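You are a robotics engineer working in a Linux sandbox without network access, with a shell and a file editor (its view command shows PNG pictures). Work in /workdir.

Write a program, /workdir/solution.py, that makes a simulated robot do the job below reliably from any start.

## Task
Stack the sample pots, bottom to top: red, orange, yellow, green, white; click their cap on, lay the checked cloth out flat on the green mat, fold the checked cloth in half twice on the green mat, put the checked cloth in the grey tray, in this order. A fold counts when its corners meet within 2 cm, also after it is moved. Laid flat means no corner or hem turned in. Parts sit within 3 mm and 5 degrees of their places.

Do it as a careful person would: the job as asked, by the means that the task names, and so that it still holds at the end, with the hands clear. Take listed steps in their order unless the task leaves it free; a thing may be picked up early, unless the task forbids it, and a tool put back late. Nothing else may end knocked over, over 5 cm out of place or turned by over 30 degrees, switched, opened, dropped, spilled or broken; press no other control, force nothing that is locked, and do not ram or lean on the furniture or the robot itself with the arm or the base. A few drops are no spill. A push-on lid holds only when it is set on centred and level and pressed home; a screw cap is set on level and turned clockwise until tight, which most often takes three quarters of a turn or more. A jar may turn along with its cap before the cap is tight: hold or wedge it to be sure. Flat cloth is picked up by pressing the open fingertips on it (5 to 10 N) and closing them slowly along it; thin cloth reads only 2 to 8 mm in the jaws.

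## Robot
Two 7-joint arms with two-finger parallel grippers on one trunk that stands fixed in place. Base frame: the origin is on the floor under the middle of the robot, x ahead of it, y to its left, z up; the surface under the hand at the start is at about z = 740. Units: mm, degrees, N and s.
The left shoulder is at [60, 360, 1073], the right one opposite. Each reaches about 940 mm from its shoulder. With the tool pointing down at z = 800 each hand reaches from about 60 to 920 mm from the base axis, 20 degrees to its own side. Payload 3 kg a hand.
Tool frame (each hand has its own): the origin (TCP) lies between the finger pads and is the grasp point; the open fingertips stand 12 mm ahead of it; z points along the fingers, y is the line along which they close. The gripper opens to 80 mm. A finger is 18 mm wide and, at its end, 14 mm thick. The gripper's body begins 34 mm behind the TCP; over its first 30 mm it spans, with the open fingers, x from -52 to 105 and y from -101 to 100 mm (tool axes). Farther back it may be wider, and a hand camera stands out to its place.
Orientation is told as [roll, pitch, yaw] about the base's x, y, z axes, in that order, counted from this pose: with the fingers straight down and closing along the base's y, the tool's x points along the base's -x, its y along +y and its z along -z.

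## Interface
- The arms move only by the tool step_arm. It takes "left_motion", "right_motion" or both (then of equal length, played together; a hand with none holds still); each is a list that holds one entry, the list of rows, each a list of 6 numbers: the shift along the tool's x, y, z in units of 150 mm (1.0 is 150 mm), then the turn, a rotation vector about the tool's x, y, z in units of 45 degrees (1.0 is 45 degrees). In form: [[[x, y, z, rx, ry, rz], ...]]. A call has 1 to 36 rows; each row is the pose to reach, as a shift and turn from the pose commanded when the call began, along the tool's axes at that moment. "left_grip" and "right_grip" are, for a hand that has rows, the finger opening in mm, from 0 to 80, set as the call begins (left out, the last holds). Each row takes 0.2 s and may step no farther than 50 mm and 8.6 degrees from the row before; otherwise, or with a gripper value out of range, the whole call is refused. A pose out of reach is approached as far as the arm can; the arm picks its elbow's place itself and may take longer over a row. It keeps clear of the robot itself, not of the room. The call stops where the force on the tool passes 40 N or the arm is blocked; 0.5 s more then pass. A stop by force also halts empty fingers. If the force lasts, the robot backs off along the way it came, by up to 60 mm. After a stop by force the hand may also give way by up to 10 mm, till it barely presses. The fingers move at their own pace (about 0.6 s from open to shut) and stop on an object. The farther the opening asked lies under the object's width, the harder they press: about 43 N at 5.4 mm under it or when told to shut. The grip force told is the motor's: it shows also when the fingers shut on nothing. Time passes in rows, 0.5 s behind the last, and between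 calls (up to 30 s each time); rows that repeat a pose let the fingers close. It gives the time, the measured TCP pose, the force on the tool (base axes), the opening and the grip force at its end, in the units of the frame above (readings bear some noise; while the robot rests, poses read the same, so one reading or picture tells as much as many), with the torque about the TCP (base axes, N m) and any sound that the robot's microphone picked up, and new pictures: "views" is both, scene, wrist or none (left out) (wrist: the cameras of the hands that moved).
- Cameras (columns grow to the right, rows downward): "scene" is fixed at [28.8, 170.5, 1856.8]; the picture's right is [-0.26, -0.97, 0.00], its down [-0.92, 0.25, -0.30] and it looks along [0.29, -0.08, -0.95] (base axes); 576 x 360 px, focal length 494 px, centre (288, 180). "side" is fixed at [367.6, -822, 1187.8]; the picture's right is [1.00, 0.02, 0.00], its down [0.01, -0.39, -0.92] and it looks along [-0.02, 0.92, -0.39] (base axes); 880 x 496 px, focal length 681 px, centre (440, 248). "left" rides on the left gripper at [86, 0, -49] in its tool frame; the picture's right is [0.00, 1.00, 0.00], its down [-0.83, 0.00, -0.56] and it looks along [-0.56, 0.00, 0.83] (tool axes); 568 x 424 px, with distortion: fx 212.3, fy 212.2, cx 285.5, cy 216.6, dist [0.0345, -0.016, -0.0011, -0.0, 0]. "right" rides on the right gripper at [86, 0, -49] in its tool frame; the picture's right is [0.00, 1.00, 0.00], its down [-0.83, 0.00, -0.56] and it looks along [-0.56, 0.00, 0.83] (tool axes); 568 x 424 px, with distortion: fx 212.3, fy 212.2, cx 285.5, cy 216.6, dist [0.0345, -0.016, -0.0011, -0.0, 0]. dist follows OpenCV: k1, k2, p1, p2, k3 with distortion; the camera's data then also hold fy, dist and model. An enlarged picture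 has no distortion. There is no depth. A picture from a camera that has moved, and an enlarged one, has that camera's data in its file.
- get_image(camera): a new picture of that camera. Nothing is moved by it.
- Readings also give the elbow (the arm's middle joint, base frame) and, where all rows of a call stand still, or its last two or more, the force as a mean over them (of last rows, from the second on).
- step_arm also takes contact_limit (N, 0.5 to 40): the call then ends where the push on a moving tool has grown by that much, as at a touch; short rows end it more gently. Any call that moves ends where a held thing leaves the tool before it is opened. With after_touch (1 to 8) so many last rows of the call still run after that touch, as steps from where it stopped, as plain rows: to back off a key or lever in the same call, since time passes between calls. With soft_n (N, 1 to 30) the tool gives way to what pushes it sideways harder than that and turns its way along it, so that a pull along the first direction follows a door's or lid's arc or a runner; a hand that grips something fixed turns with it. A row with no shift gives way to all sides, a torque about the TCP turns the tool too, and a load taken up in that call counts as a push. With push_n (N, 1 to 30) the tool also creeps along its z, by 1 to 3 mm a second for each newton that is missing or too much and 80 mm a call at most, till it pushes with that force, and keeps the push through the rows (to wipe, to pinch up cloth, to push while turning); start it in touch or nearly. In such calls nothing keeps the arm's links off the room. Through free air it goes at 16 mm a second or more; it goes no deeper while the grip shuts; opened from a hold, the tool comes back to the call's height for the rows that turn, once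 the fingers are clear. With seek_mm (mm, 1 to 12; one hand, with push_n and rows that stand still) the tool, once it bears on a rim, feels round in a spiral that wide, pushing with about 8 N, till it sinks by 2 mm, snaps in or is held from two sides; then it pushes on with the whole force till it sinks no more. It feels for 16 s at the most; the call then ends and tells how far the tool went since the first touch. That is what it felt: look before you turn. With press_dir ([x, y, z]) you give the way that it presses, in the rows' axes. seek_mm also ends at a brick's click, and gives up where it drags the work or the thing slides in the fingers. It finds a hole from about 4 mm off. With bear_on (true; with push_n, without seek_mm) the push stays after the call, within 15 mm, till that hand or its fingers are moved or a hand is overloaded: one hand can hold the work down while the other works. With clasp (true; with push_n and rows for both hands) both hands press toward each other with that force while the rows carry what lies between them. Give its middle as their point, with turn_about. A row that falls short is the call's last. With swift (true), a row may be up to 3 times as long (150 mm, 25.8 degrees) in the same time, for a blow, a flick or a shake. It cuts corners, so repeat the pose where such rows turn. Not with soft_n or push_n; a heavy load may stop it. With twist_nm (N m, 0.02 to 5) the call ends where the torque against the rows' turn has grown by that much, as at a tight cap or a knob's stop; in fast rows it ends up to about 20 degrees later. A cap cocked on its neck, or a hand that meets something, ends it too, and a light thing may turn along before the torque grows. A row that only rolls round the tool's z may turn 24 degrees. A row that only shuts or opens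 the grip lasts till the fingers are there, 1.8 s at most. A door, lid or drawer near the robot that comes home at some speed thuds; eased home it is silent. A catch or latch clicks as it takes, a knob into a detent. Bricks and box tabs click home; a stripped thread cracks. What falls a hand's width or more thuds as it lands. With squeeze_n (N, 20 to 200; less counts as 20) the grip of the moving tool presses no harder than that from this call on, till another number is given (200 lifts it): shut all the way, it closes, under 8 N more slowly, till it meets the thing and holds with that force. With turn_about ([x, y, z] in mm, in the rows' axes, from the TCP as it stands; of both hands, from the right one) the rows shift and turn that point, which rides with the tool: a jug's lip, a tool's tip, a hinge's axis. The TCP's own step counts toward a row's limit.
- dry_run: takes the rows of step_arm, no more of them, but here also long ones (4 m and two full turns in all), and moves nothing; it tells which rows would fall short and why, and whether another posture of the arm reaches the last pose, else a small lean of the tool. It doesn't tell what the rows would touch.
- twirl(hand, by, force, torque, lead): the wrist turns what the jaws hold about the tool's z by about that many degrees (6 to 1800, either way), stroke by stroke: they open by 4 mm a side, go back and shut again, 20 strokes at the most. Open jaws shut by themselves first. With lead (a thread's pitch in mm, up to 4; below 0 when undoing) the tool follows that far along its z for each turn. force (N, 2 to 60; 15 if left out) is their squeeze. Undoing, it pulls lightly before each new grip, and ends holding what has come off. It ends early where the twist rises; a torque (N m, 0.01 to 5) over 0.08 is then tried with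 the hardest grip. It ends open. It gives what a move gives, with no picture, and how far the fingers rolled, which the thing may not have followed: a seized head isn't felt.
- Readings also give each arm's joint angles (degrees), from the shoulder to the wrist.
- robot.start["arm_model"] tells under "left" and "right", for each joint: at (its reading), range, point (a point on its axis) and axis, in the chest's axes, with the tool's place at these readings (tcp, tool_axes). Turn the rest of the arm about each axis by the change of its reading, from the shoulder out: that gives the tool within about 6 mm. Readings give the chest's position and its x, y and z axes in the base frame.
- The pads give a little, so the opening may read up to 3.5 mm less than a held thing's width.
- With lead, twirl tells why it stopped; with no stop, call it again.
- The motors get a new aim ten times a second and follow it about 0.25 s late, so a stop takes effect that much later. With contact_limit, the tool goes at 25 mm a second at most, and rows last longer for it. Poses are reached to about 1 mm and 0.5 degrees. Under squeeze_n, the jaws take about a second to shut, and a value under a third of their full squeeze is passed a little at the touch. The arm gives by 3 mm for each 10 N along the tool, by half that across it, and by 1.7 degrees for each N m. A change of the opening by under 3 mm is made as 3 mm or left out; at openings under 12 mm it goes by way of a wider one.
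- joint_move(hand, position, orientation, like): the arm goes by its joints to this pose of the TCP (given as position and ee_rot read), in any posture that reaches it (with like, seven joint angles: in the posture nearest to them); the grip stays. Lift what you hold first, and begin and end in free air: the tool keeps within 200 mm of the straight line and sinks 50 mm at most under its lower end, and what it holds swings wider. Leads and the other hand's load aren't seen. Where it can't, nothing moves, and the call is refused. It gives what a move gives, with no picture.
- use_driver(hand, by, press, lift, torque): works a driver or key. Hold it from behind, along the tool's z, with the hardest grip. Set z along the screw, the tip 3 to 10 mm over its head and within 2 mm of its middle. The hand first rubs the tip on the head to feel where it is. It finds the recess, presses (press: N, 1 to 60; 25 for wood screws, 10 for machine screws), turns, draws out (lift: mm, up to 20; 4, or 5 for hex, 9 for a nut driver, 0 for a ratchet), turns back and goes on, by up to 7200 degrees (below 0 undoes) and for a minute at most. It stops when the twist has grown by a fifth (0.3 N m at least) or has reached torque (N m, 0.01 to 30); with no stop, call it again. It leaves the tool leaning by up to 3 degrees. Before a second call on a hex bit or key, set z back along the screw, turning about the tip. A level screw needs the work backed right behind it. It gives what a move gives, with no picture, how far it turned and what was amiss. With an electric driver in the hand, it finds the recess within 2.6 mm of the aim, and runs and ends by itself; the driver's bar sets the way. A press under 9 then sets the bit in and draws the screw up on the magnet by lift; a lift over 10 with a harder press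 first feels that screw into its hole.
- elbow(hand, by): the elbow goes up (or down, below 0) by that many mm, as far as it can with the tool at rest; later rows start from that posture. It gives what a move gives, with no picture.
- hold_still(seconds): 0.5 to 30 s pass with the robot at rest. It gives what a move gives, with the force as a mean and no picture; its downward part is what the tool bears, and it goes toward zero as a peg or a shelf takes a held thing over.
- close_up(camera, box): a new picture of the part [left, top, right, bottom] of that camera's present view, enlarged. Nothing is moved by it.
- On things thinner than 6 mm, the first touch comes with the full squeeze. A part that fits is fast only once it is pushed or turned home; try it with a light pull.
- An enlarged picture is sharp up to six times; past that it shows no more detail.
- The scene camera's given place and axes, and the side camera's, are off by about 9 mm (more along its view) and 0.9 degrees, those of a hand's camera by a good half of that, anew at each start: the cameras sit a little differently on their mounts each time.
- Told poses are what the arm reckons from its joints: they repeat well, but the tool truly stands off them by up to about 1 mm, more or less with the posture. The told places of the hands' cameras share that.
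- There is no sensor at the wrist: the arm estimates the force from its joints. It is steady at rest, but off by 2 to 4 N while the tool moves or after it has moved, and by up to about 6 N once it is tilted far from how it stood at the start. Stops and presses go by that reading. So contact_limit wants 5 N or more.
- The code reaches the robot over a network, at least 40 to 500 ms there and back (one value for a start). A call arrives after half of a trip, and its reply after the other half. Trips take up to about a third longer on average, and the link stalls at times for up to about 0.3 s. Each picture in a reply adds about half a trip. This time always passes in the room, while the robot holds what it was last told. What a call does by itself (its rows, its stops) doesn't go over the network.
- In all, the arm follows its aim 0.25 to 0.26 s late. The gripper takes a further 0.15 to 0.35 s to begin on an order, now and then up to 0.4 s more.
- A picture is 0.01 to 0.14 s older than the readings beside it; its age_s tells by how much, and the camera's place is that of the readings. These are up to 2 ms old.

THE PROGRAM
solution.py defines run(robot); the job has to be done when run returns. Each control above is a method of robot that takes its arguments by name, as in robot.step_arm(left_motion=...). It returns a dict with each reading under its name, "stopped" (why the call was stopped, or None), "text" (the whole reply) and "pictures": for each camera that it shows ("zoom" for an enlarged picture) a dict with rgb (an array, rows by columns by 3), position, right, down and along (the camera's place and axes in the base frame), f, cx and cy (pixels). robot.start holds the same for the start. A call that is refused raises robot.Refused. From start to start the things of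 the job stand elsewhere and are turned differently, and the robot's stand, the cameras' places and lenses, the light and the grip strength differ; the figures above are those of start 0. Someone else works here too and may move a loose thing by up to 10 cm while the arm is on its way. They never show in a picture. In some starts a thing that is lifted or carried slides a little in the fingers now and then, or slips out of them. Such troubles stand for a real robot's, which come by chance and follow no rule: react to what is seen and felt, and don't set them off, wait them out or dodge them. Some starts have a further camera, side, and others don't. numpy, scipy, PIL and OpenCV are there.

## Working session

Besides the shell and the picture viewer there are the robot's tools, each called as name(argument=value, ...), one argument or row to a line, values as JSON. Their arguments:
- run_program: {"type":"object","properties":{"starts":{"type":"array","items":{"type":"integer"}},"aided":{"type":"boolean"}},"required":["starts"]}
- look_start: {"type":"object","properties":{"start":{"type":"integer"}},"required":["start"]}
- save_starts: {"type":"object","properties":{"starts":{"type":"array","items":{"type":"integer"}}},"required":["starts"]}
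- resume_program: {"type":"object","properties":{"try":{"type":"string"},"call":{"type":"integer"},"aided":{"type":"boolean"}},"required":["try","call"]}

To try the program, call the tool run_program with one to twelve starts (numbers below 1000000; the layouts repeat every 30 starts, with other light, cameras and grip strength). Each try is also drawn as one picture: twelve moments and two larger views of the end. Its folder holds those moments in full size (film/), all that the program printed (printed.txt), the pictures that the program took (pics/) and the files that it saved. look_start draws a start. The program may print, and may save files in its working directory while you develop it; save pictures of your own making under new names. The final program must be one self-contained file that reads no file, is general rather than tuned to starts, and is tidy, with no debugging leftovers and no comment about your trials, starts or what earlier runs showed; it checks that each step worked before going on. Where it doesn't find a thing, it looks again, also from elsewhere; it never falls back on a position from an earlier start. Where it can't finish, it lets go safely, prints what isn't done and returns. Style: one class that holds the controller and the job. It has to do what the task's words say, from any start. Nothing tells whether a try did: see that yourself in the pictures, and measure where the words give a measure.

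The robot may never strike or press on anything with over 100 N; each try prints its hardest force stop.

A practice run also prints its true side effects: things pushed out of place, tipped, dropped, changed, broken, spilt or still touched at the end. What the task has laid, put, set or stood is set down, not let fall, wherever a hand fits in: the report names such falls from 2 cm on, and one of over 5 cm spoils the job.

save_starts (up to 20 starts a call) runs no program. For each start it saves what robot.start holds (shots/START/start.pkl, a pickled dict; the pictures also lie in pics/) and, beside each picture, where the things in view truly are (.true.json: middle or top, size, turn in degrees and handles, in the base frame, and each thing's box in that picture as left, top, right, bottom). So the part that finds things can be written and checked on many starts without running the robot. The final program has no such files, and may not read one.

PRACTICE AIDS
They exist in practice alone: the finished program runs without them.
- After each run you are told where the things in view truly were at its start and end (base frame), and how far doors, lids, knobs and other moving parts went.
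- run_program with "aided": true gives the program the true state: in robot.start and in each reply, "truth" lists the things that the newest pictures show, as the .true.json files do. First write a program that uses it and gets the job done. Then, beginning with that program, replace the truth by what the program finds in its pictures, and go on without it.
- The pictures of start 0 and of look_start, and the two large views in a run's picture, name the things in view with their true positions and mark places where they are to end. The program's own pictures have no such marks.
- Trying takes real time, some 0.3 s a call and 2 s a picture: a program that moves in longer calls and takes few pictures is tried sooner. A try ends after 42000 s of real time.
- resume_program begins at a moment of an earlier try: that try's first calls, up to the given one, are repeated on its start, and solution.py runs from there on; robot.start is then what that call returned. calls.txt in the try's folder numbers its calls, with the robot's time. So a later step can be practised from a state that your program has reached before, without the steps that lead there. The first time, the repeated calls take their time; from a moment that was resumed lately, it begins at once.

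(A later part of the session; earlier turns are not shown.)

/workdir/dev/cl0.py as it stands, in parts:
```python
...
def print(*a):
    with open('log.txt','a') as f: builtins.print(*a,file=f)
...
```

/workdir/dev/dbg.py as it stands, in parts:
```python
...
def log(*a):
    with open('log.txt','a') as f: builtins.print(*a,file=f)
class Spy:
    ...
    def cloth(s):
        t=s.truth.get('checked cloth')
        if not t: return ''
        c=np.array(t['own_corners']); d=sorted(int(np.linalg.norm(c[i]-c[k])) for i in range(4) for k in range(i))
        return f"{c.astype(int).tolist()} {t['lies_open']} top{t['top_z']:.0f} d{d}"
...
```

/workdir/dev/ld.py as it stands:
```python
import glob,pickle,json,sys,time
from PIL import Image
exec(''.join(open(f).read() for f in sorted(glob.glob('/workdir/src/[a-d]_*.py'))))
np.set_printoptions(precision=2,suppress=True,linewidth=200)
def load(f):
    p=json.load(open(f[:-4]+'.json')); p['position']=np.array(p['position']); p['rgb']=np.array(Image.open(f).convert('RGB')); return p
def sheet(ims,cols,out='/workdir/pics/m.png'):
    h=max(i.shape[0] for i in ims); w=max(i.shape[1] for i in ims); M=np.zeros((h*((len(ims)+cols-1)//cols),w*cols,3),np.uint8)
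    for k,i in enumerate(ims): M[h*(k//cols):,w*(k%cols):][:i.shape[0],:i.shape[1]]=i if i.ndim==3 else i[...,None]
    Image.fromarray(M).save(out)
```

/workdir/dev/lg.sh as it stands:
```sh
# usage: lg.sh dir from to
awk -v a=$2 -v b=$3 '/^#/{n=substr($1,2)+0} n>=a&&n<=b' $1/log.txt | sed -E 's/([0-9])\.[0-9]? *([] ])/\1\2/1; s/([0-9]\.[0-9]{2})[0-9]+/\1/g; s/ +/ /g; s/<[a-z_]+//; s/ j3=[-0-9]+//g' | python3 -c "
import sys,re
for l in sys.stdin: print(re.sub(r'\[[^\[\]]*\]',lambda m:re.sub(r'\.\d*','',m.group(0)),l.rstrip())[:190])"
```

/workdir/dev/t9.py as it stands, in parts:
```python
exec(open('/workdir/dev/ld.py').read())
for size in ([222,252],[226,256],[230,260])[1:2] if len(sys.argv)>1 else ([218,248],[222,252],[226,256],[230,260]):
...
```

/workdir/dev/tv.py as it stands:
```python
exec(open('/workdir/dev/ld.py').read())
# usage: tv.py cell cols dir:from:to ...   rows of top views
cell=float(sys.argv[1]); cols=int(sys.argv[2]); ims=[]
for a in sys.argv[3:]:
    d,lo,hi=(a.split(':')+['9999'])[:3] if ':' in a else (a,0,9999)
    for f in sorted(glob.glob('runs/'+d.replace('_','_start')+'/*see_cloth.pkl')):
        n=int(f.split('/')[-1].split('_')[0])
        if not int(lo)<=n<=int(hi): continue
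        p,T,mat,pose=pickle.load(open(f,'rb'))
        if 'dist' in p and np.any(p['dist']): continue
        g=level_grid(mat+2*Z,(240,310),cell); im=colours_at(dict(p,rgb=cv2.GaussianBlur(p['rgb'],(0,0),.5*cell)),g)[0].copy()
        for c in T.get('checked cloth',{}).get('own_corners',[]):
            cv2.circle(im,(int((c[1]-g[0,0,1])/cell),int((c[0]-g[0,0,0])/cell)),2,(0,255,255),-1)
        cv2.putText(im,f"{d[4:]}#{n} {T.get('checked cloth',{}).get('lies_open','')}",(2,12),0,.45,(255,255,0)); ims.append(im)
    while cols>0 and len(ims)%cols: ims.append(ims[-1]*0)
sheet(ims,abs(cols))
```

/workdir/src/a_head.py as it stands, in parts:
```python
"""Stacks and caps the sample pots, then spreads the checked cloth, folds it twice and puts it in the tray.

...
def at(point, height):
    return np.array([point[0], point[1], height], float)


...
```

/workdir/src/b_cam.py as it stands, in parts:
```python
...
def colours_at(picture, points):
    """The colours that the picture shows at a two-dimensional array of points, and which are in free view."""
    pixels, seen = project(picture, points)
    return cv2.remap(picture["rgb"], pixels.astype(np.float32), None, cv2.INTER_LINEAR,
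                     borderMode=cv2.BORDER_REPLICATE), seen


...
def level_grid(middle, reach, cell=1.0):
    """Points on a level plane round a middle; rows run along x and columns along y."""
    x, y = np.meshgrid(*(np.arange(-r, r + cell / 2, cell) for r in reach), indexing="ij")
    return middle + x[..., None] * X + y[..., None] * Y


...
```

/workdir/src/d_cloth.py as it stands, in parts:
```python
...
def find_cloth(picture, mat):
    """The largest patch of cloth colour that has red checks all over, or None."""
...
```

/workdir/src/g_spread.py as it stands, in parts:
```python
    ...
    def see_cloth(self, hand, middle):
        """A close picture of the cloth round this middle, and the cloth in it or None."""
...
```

View /workdir/pics/m.png

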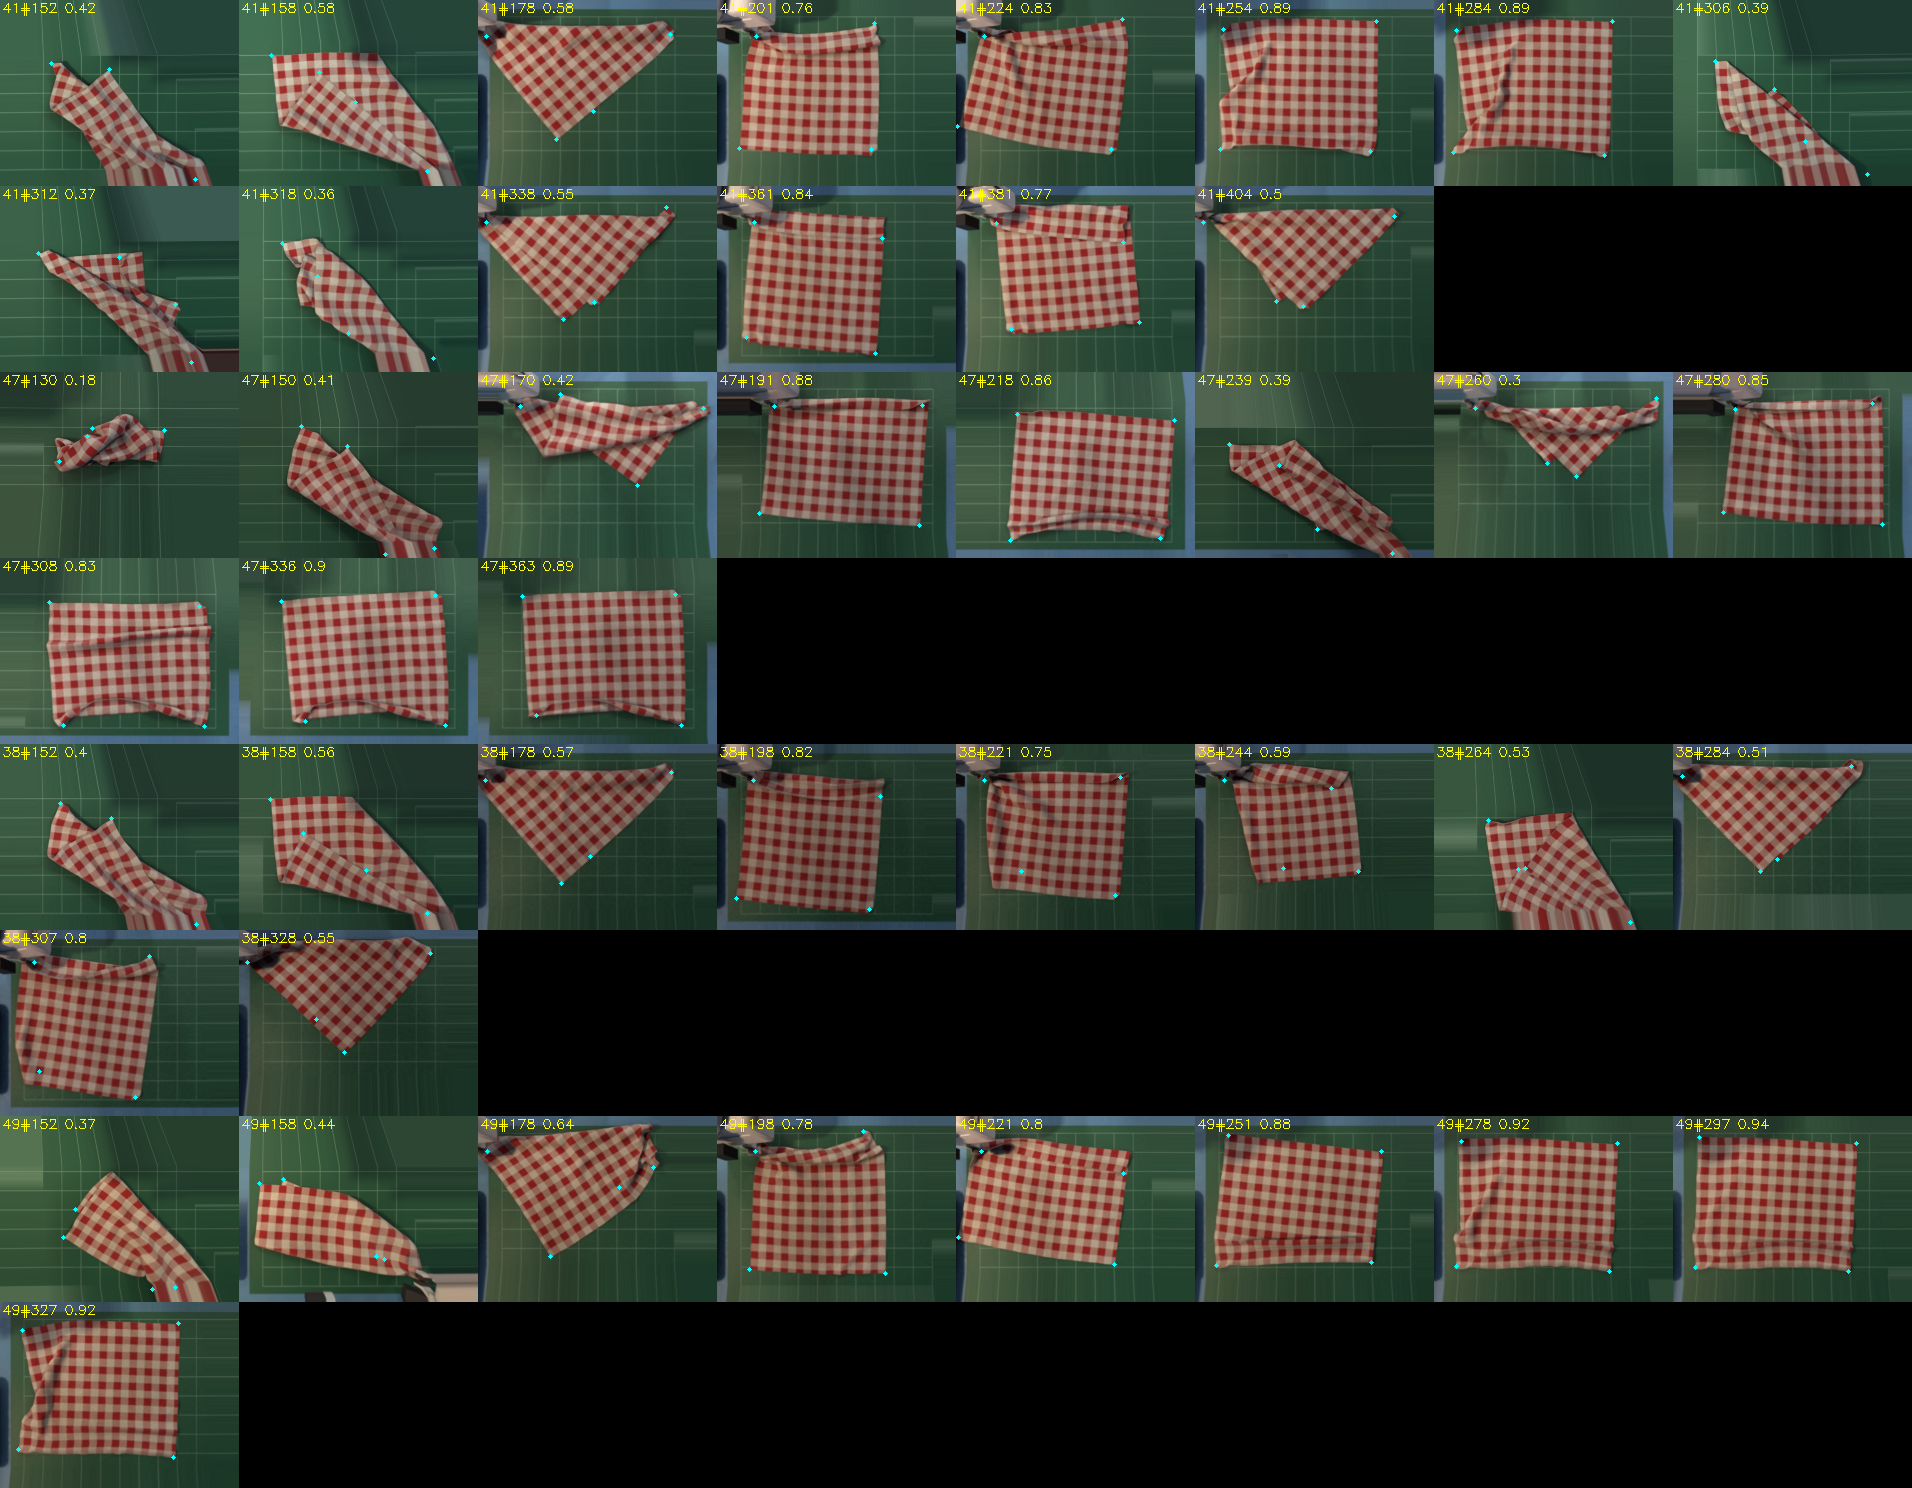

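```bash
cd /workdir && python3 dev/tv.py 2.0 -6 052_30:200:360 052_37:250:332 052_45:225:322 052_33:190:246 052_39:282:310 052_40:440:470; sh dev/lg.sh runs/052_start41 236 251
```

```text
#236 392 gather l[644 450 755 ] [ 1 14 79 ] F5.5 o23.1 g0 r[583 121 754] [ -1 15 -80] F5.0 o23.3 g0
#237 393 gather l[644 450 755] [ 1 14 79 ] F6.5 o17.4 g0 r[583 121 754] [ -1 15 -80] F5.0 o17.4 g0
#238 395 gather l[643 450 755] [ 1 14 79 ] F5.5 o12.4 g3 r[583 121 754] [ -1 14 -80] F4.7 o11.5 g0
#239 401 gather l[643 450 755] [ 1 14 79 ] F6.2 o2.3 g16 r[583 121 754] [ -1 15 -80] F5.5 o4.4 g7
#240 401 gather l[643 450 755] [ 1 14 79 ] F6.2 o2.3 g15 r[583 121 754] [ -1 15 -80] F5.8 o4.4 g6
#241 402 gather l[643 450 755] [ 1 14 79 ] F6.2 o2.3 g16 r[583 121 754] [ -1 15 -80] F5.7 o4.4 g6
#242 403 gather l[643 450 755] [ 1 14 79 ] F6.1 o2.3 g15 r[583 121 754] [ -1 15 -80] F5.8 o4.4 g6
#243 407 carry l[ 419 487 1179] [ 0 15 89] F-1.1 o2.3 g15 r[ 418 172 1180] [ 0 15 -79] F-0.7 o2.7 g4
#244 409 stretch l[ 420 507 1179] [ 0 15 89] F0.4 o2.3 g15 r[ 418 152 1179] [ 0 15 -79] F-0.7 o2.5 g2
span 354.50
#245 410 carry l[ 558 504 1136] [ 0 15 89] F0.9 o2.3 g15 r[ 557 155 1136] [ -0 14 -79] F0.5 o2.5 g3
#246 413 carry l[596 504 781] [ 0 15 90 ] F-0.3 o2.3 g14 r[597 154 782 ] [ 0 15 -80] F-0.6 o2.5 g2
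#247 415 carry l[615 504 762] [-10 14 87] F1.0 o2.1 g15 r[616 154 763] [ 10 13 -77] F-1.1 o2.3 g2
#248 416 lay_by_hem l[615 505 762] [-10 14 87] F1.0 o30.0 g0 r[615 154 763 ] [ 10 13 -77] F1.3 o30.4 g0
#249 418 lay_by_hem l[655 505 762] [-10 14 87] F0.9 o30.0 g0 r[654 154 762] [ 10 13 -77] F0.6 o30.4 g0
#250 421 park r[ 475 -88 1048] [ 0 -0 0] F-0.4 o30.4 g0
#251 426 untwist r[ 474 -87 1049] [ 0 -0 0] F0.6 o30.4 g0
```

View /workdir/pics/m.png

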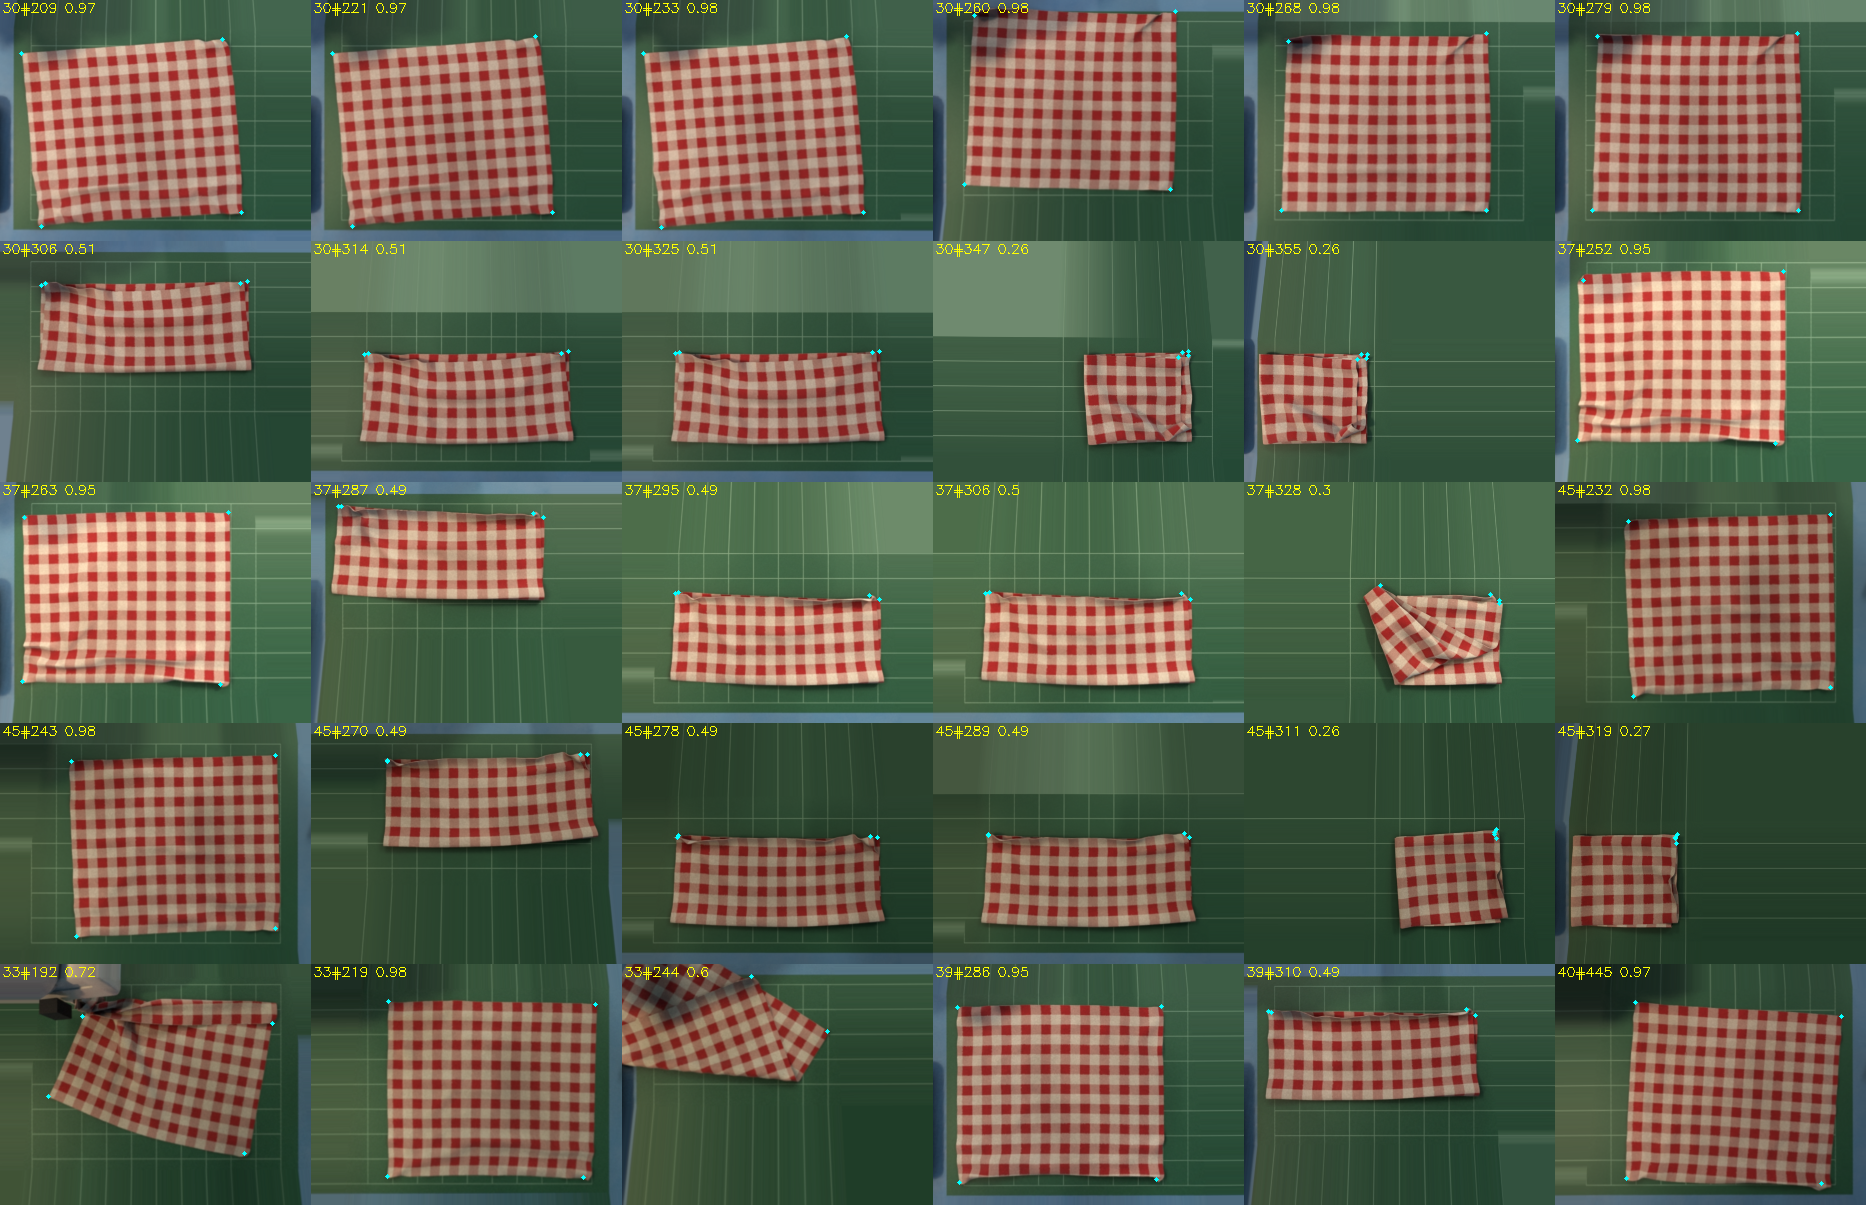

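```bash
cd /workdir && cat > dev/cz.py <<'EOF'
exec(open('/workdir/dev/ld.py').read())
# usage: cz.py cell cols run_start:n ...  tight top views of the cloth at the first look from call n on
cell=float(sys.argv[1]); cols=int(sys.argv[2]); ims=[]
for a in sys.argv[3:]:
    d,*ns=a.split(':')
    for lo in ns:
      for f in sorted(glob.glob('runs/'+d.replace('_','_start')+'/*see_cloth.pkl'),key=lambda f:int(f.split('/')[-1].split('_')[0])):
        n=int(f.split('/')[-1].split('_')[0])
        if lo!='all' and n<int(lo): continue
        p,T,mat,pose=pickle.load(open(f,'rb'))
        if 'dist' in p and np.any(p['dist']): continue
        c=find_cloth(p,mat); lo_,hi_=c.min(0),c.max(0)
        g=level_grid(at((lo_+hi_)/2,744),(hi_-lo_)[:2]/2+8,cell); im=colours_at(p,g)[0].copy()
        for c in T.get('checked cloth',{}).get('own_corners',[]):
            c=np.array(c); q=p['position']+(c-p['position'])*(744-p['position'][2])/(c[2]-p['position'][2])
            cv2.circle(im,(int((q[1]-g[0,0,1])/cell),int((q[0]-g[0,0,0])/cell)),2,(0,255,255),-1)
        cv2.putText(im,f"{d[4:]}#{n}",(2,im.shape[0]-3),0,.45,(255,255,0)); ims.append(im)
        if lo!='all': break
sheet(ims,cols)
EOF
python3 dev/cz.py 0.7 3 052_30:325:634 052_37:306 052_39:310 052_40:476 052_49:606 052_45:289 041_8:60; sh dev/lg.sh runs/052_start33 234 242; python3 - <<'EOF'
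import glob,re
for d in sorted(glob.glob('/workdir/runs/052_*')):
    L=[l for l in open(d+'/log.txt') if l.startswith('#')]; out=[]
    for i,l in enumerate(L):
        if ' gather<' in l and ' gather<' not in L[i+1]:
            k=i
            while all(float(o)<10.5 for o in re.findall(r' o([-\d.]+)',L[k-1])): k-=1
            s='>'.join('/'.join(re.findall(r' g(\d+)',x)) for x in L[k:i+2])
            if k<i: out.append(s)
    print(d[-2:],' '.join(out))
EOF
```

```text
#234 464 carry l[412 417 809] [ 1 15 89] F1.8 o2.3 g26 r[404 68 808] [ -1 14 -88] F1.6 o2.3 g26
edge left 14.5
edge right 20.0
#237 468 carry l[376 418 758] [ 1 15 90 ] F0.1 o2.3 g26 r[374 68 760 ] [ -1 15 -88 ] F3.9 o2.7 g27
#238 469 turn_over l[376 418 758] [ 1 15 90 ] F-0.2 o15.2 g0 r[374 69 758] [ -1 15 -88] F0.5 o14.4 g0
#239 472 turn_over l[344 419 758 ] [ 1 15 90 ] F3.2 o15.2 g0 r[341 69 758] [ -1 15 -88] F1.1 o14.4 g0
#240 474 turn_over l[343 419 880] [ 1 14 90 ] F0.5 o15.2 g0 r[341 70 879] [ -1 14 -88] F0.3 o14.4 g0
#241 477 park r[ 477 -286 1050] [ 0 -0 -0] F-0.1 o14.4 g0
#242 481 overview l[ 559 194 1130] [-0 24 -0] F0.6 o15.2 g0
cloth 0.61 [688 175 461 280] 0.55 [171, 127, 91] [[443, -220, 758], [234, -59, 678], [393, 295, 747], [284, 142, 744]] 0 top766 d[187, 217, 275, 394, 395, 517]
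DO fling_by_corners
30 3>3>3>3>23/23 4/3>4/3>4/3>4/2>23/23 23/4>23/4>23/4>23/4>23/2 1>3>4>3>4>23/23 23/4>23/3>23/4>23/4>23/23 4/3>4/3>4/4>4/4>23/23 5/11>4/11>4/11>5/11>4/11
31 
32 
33 6>27>0 43/7>26/26>26/26 4/44>26/26>26/26 5>26>0 5>27>25/26 6>24>24/26 6>27>27/26 4>26>0 5/42>25/26>25/26 43/5>27/26>26/26
37 6>38>0 5>38>38/38 38/5>38/38>38/38 27>27>31 5>38>38/38 6>38>38/38 9/11>34/38>35/38 3>38>38/38 1>38>38/38 4/7>38/38>38/38
38 7>7>7>7>0 6>24>24/24 2>3>2>3>24/24 5>4>5>5>24/24 7>7>6>7>2/25 5>4>5>4>24/24 5/5>4/6>4/6>5/5>19/24 4>4>4>4>23/24 4>4>4>4>24/24 6>6>5>6>24/24 3>3>3>3>24/24 24/3>24/3>24/3>24/3>24/24
39 6>25>41/25 7>22>23/25 6/41>26/25>25/25 6/6>23/25>23/25 27/9>27/23>27/22 4>24>0 8>25>25/41 8>23>0 7>25>0 10>23>25/23
40 2>3>3>2>0 5>4>4>4>21/3 3>4>4>4>0 5>5>5>5>0 6>6>5>5>5/21 5>5>5>5>4/21 21/6>21/6>21/5>21/5>21/21 3/8>3/8>3/9>3/8>21/21 5/21>5/20>5/21>5/21>5/21 6/16>5/16>6/17>6/17>0 3>6>6>6>6>21/3 6>6>6>6>0 3>3>3>4>5/21 3/21>4/21>4/20>4/21>4/21
41 5>6>5>6>0 5>5>5>5>20/20 4>4>4>4>20/20 16/7>15/6>16/6>15/6>15/4 20/3>20/3>20/4>20/3>20/20 3>2>20>0 3>3>3>2>20/20 2>2>2>2>21/20 4>4>4>4>3/20 14>14>3/20 9>9>9>9>0 4>3>4>3>9/3 2>2>2>2>20/3 4/2>3/2>4/2>3/3>3/20
45 5/4>5/5>5/5>5/4>30/30 3/30>4/30>3/30>4/30>30/30 5>5>4>4>30/30 0>30>30/30 8>8>8>8>8/30 4/6>5/5>5/6>4/6>4/4
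47 6>25>25/45 8>25>0 6>27>24/27 12/45>27/28>27/28 12/6>28/28>28/27 6>27>45/27 6>28>27/27
49 6>6>6>5>0 4>4>4>4>31/31 31/9>31/9>32/9>31/9>31/6 5/31>6/31>5/31>6/31>5/31 6>5>6>6>0 4>4>4>3>4/30 31/4>31/4>31/4>32/4>31/31 29/5>29/5>29/4>29/5>28/31 4/4>4/4>3/4>4/3>31/31
```

View /workdir/pics/m.png

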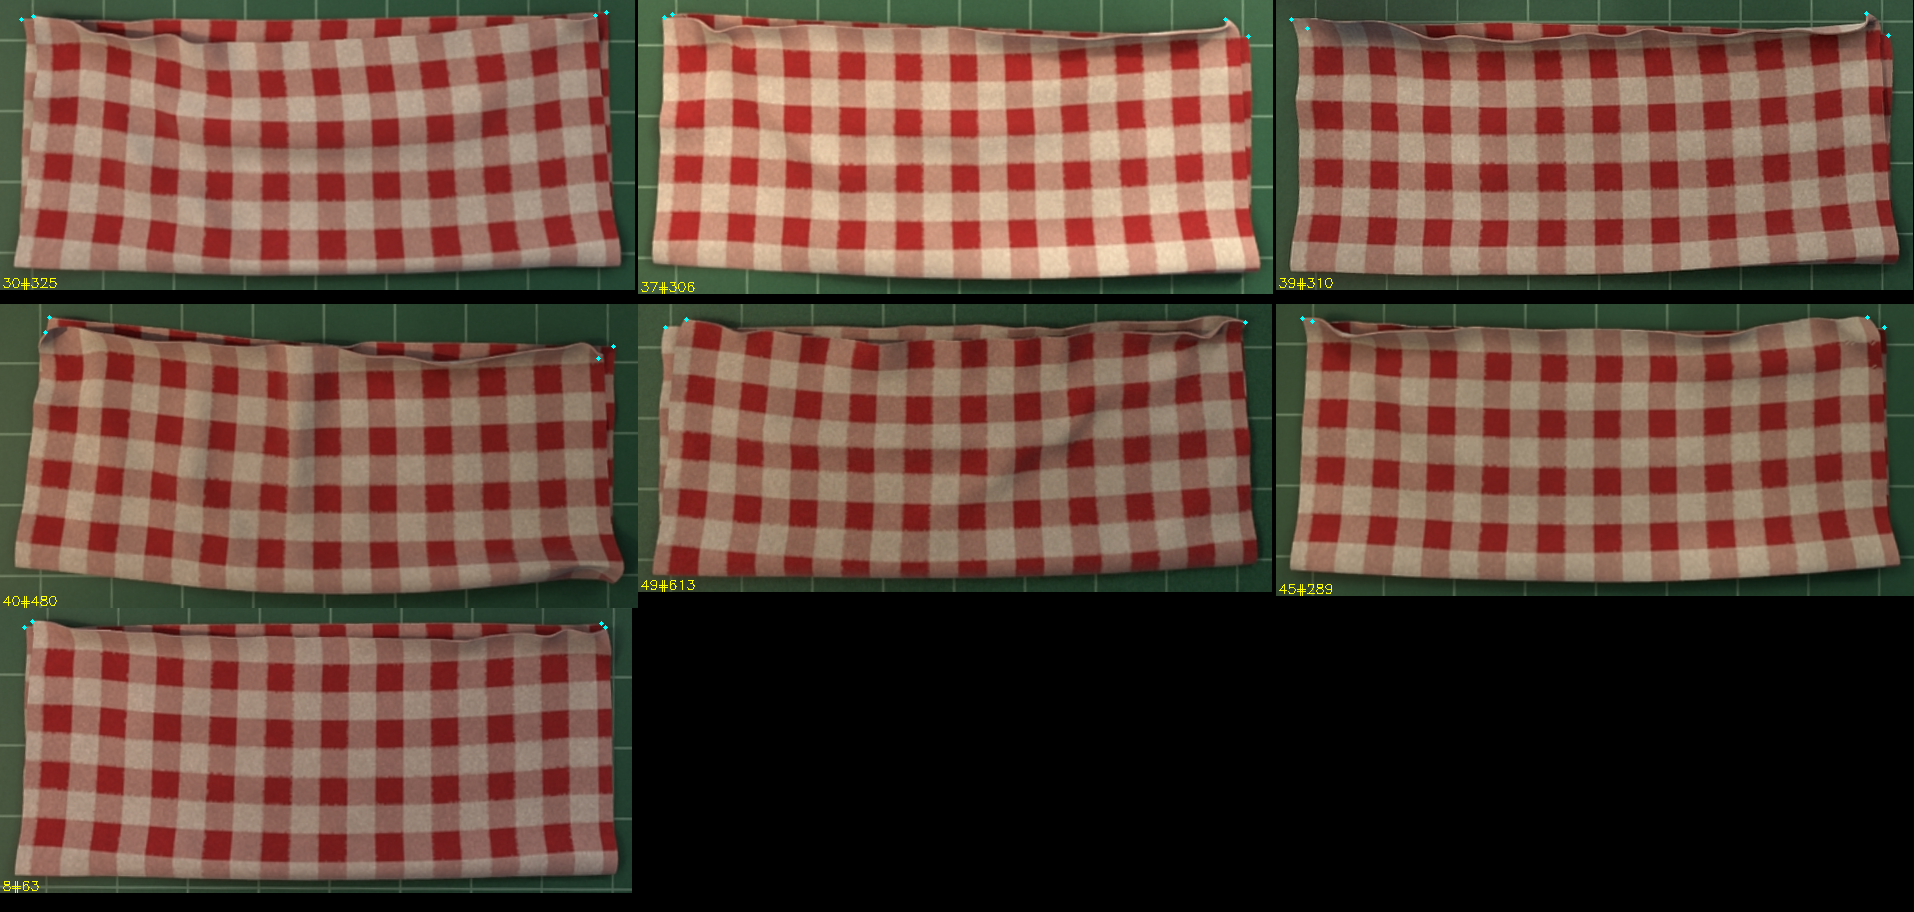

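```bash
cd /workdir && for a in "30 213 214" "30 564 568" "33 497 498" "45 467 475"; do set -- $a; echo "== $1"; awk -v a=$2 -v b=$3 '/^#/{n=substr($1,2)+0} n>=a&&n<=b' runs/052_start$1/log.txt | sed -E 's/ +/ /g; s/<[a-z_]+//' | cut -c1-330; done; grep -h "^cloth" runs/052_start45/log.txt | sed -n 5,11p;  grep -h "^cloth" runs/052_start37/log.txt | sed -n 5,9p; grep -h "^cloth" runs/052_start30/log.txt | sed -n 5,15p; ls runs/038_start8 | grep -v -E "pkl|png"; sh dev/lg.sh runs/038_start8 1 200 | grep -A5 "^span 35" | head -14
```

```text
== 30
#213 364.9 smooth l[341.6 434.3 803.9] [ 0. -0.1 45.1] F-0.2 o0.0 g19 j3=25 left hand out of reach, : row 2 (row 2: joint 4 at its end (1 is at the shoulder); short by 15.0 mm and 0.0 degrees)
DO smooth
#214 365.7 hover l[341.8 434.4 804. ] [ 0. -0.2 45.1] F-0.3 o0.0 g18 j3=25 left hand out of reach, : row 1 (row 1: joint 4 at its end (1 is at the shoulder); short by 23.0 mm and 0.0 degrees)
SETBACK the left hand does not reach the cloth
== 30
#564 1032.9 hover l[330.7 439.8 850.6] [ 0. -0.4 45.2] F0.0 o0.0 g18 j3=-62 
#565 1033.9 smooth l[331.6 440.6 815.9] [ 0. 0.1 45.2] F1.7 o0.0 g18 j3=-74 left hand out of reach, : row 2 (row 2: the arm would meet the robot's body; short by 6.0 mm and 0.0 degrees)
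#566 1034.7 smooth l[331.8 440.6 815.9] [ 0.1 0.1 45.2] F0.4 o0.0 g18 j3=-74 left hand out of reach, : row 1 (row 1: the arm would meet the robot's body; short by 6.0 mm and 0.0 degrees)
#567 1035.6 smooth l[331.3 440.9 849.6] [ 0.1 0.1 45.2] F0.4 o0.0 g18 j3=-64 
DO smooth
#568 1036.6 hover l[332. 423.6 849.8] [ 0.1 0.1 40.7] F0.4 o0.0 g18 j3=-65 left hand out of reach, : row 2 (row 2: the arm would meet the robot's body; short by 12.0 mm and 3.0 degrees)
SETBACK the left hand does not reach the cloth
== 33
#497 1047.9 smooth l[281.2 427.9 791.9] [ 0.2 0.2 45.1] F2.3 o0.0 g34 j3=104 left hand out of reach, : row 2 (row 2: joint 4 at its end (1 is at the shoulder); short by 27.0 mm and 0.0 degrees)
DO smooth
#498 1049.0 hover l[281.9 428.8 793.7] [ 0.2 0.2 45.1] F0.9 o0.0 g33 j3=104 left hand out of reach, : row 1 (row 1: joint 4 at its end (1 is at the shoulder); short by 27.0 mm and 0.0 degrees)
SETBACK the left hand does not reach the cloth
== 45
#467 852.0 smooth l[358.1 395.3 767.8] [-0.1 0.1 45.1] F2.2 o0.0 g22 j3=-1 
#468 855.2 smooth l[327.8 426.6 756.4] [ 0. 0.1 45.1] F1.5 o0.0 g23 j3=-23 
#469 856.5 smooth l[327.5 427. 793.6] [ 0. 0.1 45.1] F0.7 o0.0 g23 j3=20 left hand out of reach, : row 2 (row 2: the arm would meet the robot's body; short by 25.0 mm and 0.0 degrees) 
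DO smooth
#470 857.3 hover l[327.6 426.8 793.7] [-0.1 0.1 45.1] F0.6 o0.0 g22 j3=20 left hand out of reach, : row 1 (row 1: joint 4 at its end (1 is at the shoulder); short by 28.0 mm and 0.0 degrees) 
SETBACK the left hand does not reach the cloth
#471 858.5 let_go l[327.6 426.8 793.7] [-0.1 0.1 45.1] F0.6 o40.0 g0 j3=20 r[ 477.7 -286.3 1050. ] [ 0.1 -0.1 -0.2] F0.8 o39.7 g0 j3=5 
#472 859.4 let_go l[327.6 426.8 793.7] [-0.1 0.1 45.1] F0.6 o40.0 g0 j3=20 r[ 477.7 -286.3 1050.1] [ 0.1 -0.1 -0.2] F0.9 o39.7 g0 j3=5 left hand out of reach, : row 1 (row 1: joint 4 at its end (1 is at the shoulder); short by 29.0 mm and 0.0 degrees) 
#473 860.2 clear_hands r[ 477.7 -286.3 1050.1] [ 0.1 -0.1 -0.2] F0.8 o39.7 g0 j3=5 
#474 861.0 clear_hands l[328.5 426.9 794.6] [ 0. 0.1 44.7] F0.4 o40.0 g0 j3=22 left hand out of reach, : row 1 (row 1: the arm would meet the robot's body; short by 37.0 mm and 5.0 degrees) 
#475 861.9 overview l[328.5 426.8 794.6] [ 0. 0.1 44.7] F0.6 o40.0 g0 j3=22 left hand out of reach, : row 1 (row 1: joint 4 at its end (1 is at the shoulder); short by 29.0 mm and 0.0 degrees) 
cloth 0.101 [278 187 38 168] 0.607 [70, 24, 7] [[318, 433, 741], [668, 443, 741], [680, 41, 757], [341, 29, 757]] 0.97 top757 d[339, 350, 402, 404, 527, 533]
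DO fling_by_corners
cloth 1.006 [412 420 350 353] 0.996 [11, 5, 4] [[687, 40, 743], [338, 30, 741], [323, 434, 746], [669, 434, 753]] 0.98 top753 d[346, 349, 394, 404, 522, 536]
cloth 1.008 [413 420 350 353] 0.997 [8, 5, 3] [[686, 36, 741], [336, 26, 741], [323, 434, 746], [669, 434, 753]] 0.98 top753 d[346, 350, 398, 408, 526, 538]
cloth 0.506 [432 406 182 181] 0.962 [11, 9, 7] [[336, 36, 759], [333, 36, 741], [322, 437, 747], [321, 422, 749]] 0.49 top759 d[15, 18, 386, 386, 401, 401]
cloth 0.51 [430 404 186 180] 0.964 [13, 8, 6] [[487, -5, 759], [483, -4, 741], [487, 395, 747], [486, 381, 750]] 0.49 top759 d[14, 18, 385, 386, 399, 400]
cloth 0.512 [430 405 187 181] 0.963 [12, 8, 7] [[481, -6, 754], [483, -5, 741], [487, 396, 746], [480, 386, 741]] 0.49 top757 d[13, 13, 391, 392, 401, 402]
cloth 0.272 [218 210 189 182] 0.99 [11, 3, 3] [[472, 389, 744], [481, 385, 759], [490, 388, 746], [478, 385, 741]] 0.26 top760 d[7, 13, 16, 17, 18, 18]
cloth 0.276 [224 209 188 183] 0.99 [11, 7, 2] [[482, 128, 743], [490, 124, 759], [499, 127, 746], [488, 124, 741]] 0.27 top760 d[7, 12, 16, 17, 18, 18]
cloth 0.974 [414 416 343 340] 0.995 [11, 5, 4] [[656, 128, 744], [335, 139, 749], [317, 540, 741], [662, 523, 752]] 0.95 top755 d[321, 345, 395, 401, 504, 533]
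cloth 0.976 [414 416 344 340] 0.995 [6, 4, 4] [[656, 128, 744], [327, 132, 751], [317, 539, 741], [662, 523, 753]] 0.95 top755 d[329, 345, 395, 407, 514, 532]
cloth 0.51 [429 414 171 184] 0.985 [9, 7, 5] [[306, 138, 747], [305, 144, 749], [328, 548, 741], [319, 528, 752]] 0.49 top759 d[6, 24, 384, 390, 404, 410]
cloth 0.511 [429 411 176 183] 0.981 [10, 7, 6] [[479, 190, 747], [478, 196, 750], [492, 598, 741], [483, 578, 752]] 0.49 top759 d[6, 24, 382, 388, 402, 408]
cloth 0.513 [428 412 177 183] 0.981 [8, 7, 6] [[479, 188, 745], [477, 195, 748], [492, 598, 741], [480, 580, 746]] 0.5 top758 d[7, 22, 385, 392, 403, 410]
cloth 1.002 [418 419 352 346] 0.993 [13, 6, 4] [[365, 28, 741], [711, 68, 746], [682, 469, 748], [336, 430, 741]] 0.97 top754 d[348, 348, 402, 403, 521, 543]
cloth 1.005 [417 419 353 347] 0.994 [9, 5, 3] [[365, 28, 741], [711, 68, 746], [682, 469, 748], [331, 434, 741]] 0.97 top754 d[348, 352, 402, 407, 527, 543]
cloth 1.007 [419 418 352 348] 0.994 [8, 6, 4] [[365, 28, 741], [712, 65, 745], [682, 469, 748], [331, 435, 741]] 0.98 top751 d[348, 352, 405, 408, 531, 543]
cloth 1.017 [421 409 351 360] 0.997 [7, 5, 4] [[627, 49, 742], [288, 69, 762], [281, 470, 741], [636, 460, 749]] 0.98 top762 d[340, 355, 401, 411, 523, 544]
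cloth 1.006 [422 405 350 356] 0.997 [8, 6, 3] [[679, 60, 742], [341, 74, 762], [324, 471, 742], [678, 471, 749]] 0.98 top762 d[338, 354, 397, 411, 520, 543]
cloth 1.01 [422 406 351 356] 0.999 [5, 3, 2] [[679, 60, 742], [330, 71, 755], [324, 471, 742], [679, 472, 748]] 0.98 top755 d[349, 355, 400, 412, 531, 543]
cloth 0.519 [428 415 178 181] 0.994 [7, 3, 2] [[342, 77, 752], [346, 68, 751], [338, 481, 741], [342, 467, 756]] 0.51 top757 d[9, 20, 390, 399, 404, 413]
cloth 0.518 [427 408 180 182] 0.989 [8, 5, 4] [[482, 101, 753], [484, 93, 751], [478, 500, 741], [482, 486, 756]] 0.51 top757 d[8, 20, 385, 393, 399, 407]
cloth 0.519 [427 408 180 183] 0.989 [8, 5, 3] [[481, 101, 751], [483, 92, 749], [478, 500, 741], [481, 487, 754]] 0.51 top757 d[9, 18, 386, 395, 399, 408]
cloth 0.265 [210 218 178 182] 0.993 [4, 4, 2] [[487, 496, 753], [491, 477, 753], [479, 497, 742], [481, 485, 748]] 0.26 top775 d[13, 13, 13, 13, 19, 25]
cloth 0.273 [211 230 179 185] 0.986 [11, 5, 2] [[492, 231, 753], [495, 212, 753], [484, 232, 742], [485, 220, 747]] 0.26 top775 d[13, 13, 14, 14, 19, 25]
calls.txt
film
log.txt
pics
printed.txt
solution.py
span 354.40
#141 268 carry l[ 369 495 1137] [-0 15 90] F0.9 o2.7 g45 r[ 371 143 1137] [ 0 15 -89] F-1.4 o2.3 g46
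#142 270 carry l[365 495 775] [-0 14 90] F0.0 o2.7 g45 r[365 142 774] [ 0 14 -89] F-1.0 o2.3 g45
#143 272 carry l[349 495 759] [-0 14 90] F1.2 o2.7 g45 r[349 143 759] [ 0 14 -89] F-0.7 o2.3 g45
#144 277 stroke_off l[350 495 759] [-0 14 89] F1.1 o15.6 g0 r[349 143 759] [ 0 14 -89] F-0.7 o15.2 g0
#145 279 stroke_off l[299 495 760] [-0 14 89] F-0.3 o15.6 g0 r[298 143 759] [ 0 14 -89] F-1.7 o15.2 g0
```

View /workdir/start0/pics/000_side.png

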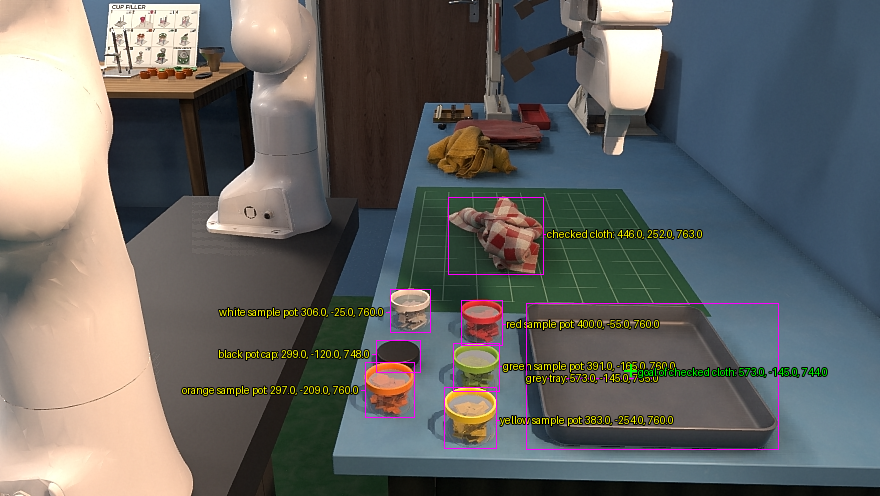

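```bash
cd /workdir && for d in runs/04[1-9]_* runs/05[01]_* runs/052_start3[01]; do echo $d $(date -r $d/log.txt +%H:%M:%S) $(ls -tr --time-style=+%H:%M:%S -l $d | sed -n 2p | awk '{print $6}'); done; grep -n "DO lay" -B3 runs/052_start45/log.txt | head -4 | cut -c1-120;  grep -n "DO lay" -B3 runs/052_start37/log.txt | head -4 | cut -c1-120; sed -n 200,208p runs/052_start45/calls.txt | cut -c1-100; grep -n -A22 "def lay_by_hem" runs/038_start8/solution.py; grep -A12 "def fling(" runs/038_start8/solution.py
```

```text
runs/041_start8 11:43:09 00:00:00
runs/042_start8 11:57:00 00:00:00
runs/043_start8 12:02:10 00:00:00
runs/044_start8 12:06:46 00:00:00
runs/045_start8 12:09:58 00:00:00
runs/046_start8 12:11:24 00:00:00
runs/047_start8 12:14:31 00:00:00
runs/048_start8 12:17:58 00:00:00
runs/049_start8 12:22:49 00:00:00
runs/050_start8 12:27:03 00:00:00
runs/051_start8 12:31:21 00:00:00
runs/052_start30 13:25:46 00:00:00
runs/052_start31 12:40:13 00:00:00
197-#200 337.5 let_go<fling_by_corners l[339.4 415.9 879.9] [ 0.1 14.6 90.1] F0.1 o40.0 g0 j3=-4 
198-#201 340.7 overview<tend_cloth l[ 560.2  193.2 1131. ] [ 0.  23.9  0.1] F-0.7 o40.0 g0 j3=8 
199-cloth 0.82 [418 411 360 266] 0.915 [35, 27, 25] [[559, -17, 741], [346, 55, 773], [302, 415, 748], [638, 386, 753]] 
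200:DO lay
220-#221 380.4 let_go<fling_by_corners l[339.6 513.6 880.5] [ 0.2 14.6 90.3] F-1.6 o39.9 g0 j3=-16 
221-#222 383.8 overview<tend_cloth l[ 559.5  394.3 1130.8] [-0.2 24.   0.2] F-0.8 o39.9 g0 j3=-3 
222-cloth 0.908 [414 450 316 328] 0.943 [28, 24, 20] [[613, 116, 741], [349, 151, 770], [355, 511, 783], [629, 524, 750]
223:DO lay
200 337.5 s step_arm
201 340.7 s step_arm
202 340.8 s get_image
203 341.1 s close_up
204 343.0 s step_arm
205 344.3 s step_arm
206 347.3 s step_arm
207 347.4 s get_image
208 347.6 s get_image
    def fling(self, right_axes, widest, slack):
        """Draws the cloth taut between the hands and flings it away, so that what hung lowest lies on the far side."""
        lane = np.clip(320, self.mat[1] - 55, self.mat[1] + 40)
        axes = {"left": tool(90, 15), "right": right_axes}

        def abreast(span, *stations):
            return {hand: [(np.array([x, lane + side * span / 2, TABLE + height]), pointed(axes[hand], X, lean))
                           for x, height, lean in stations] for hand, side in SIDE.items()}

        span = np.clip(apart(*map(self.place, HANDS)), 290, min(widest, 460)) - 20
        self.carry(abreast(span, (560, 210, 0), (380, 440, 0)), step=35)
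        self.move(abreast(widest, (380, 440, 0)), step=3, contact_limit=6)
        span = apart(*map(self.place, HANDS))
```

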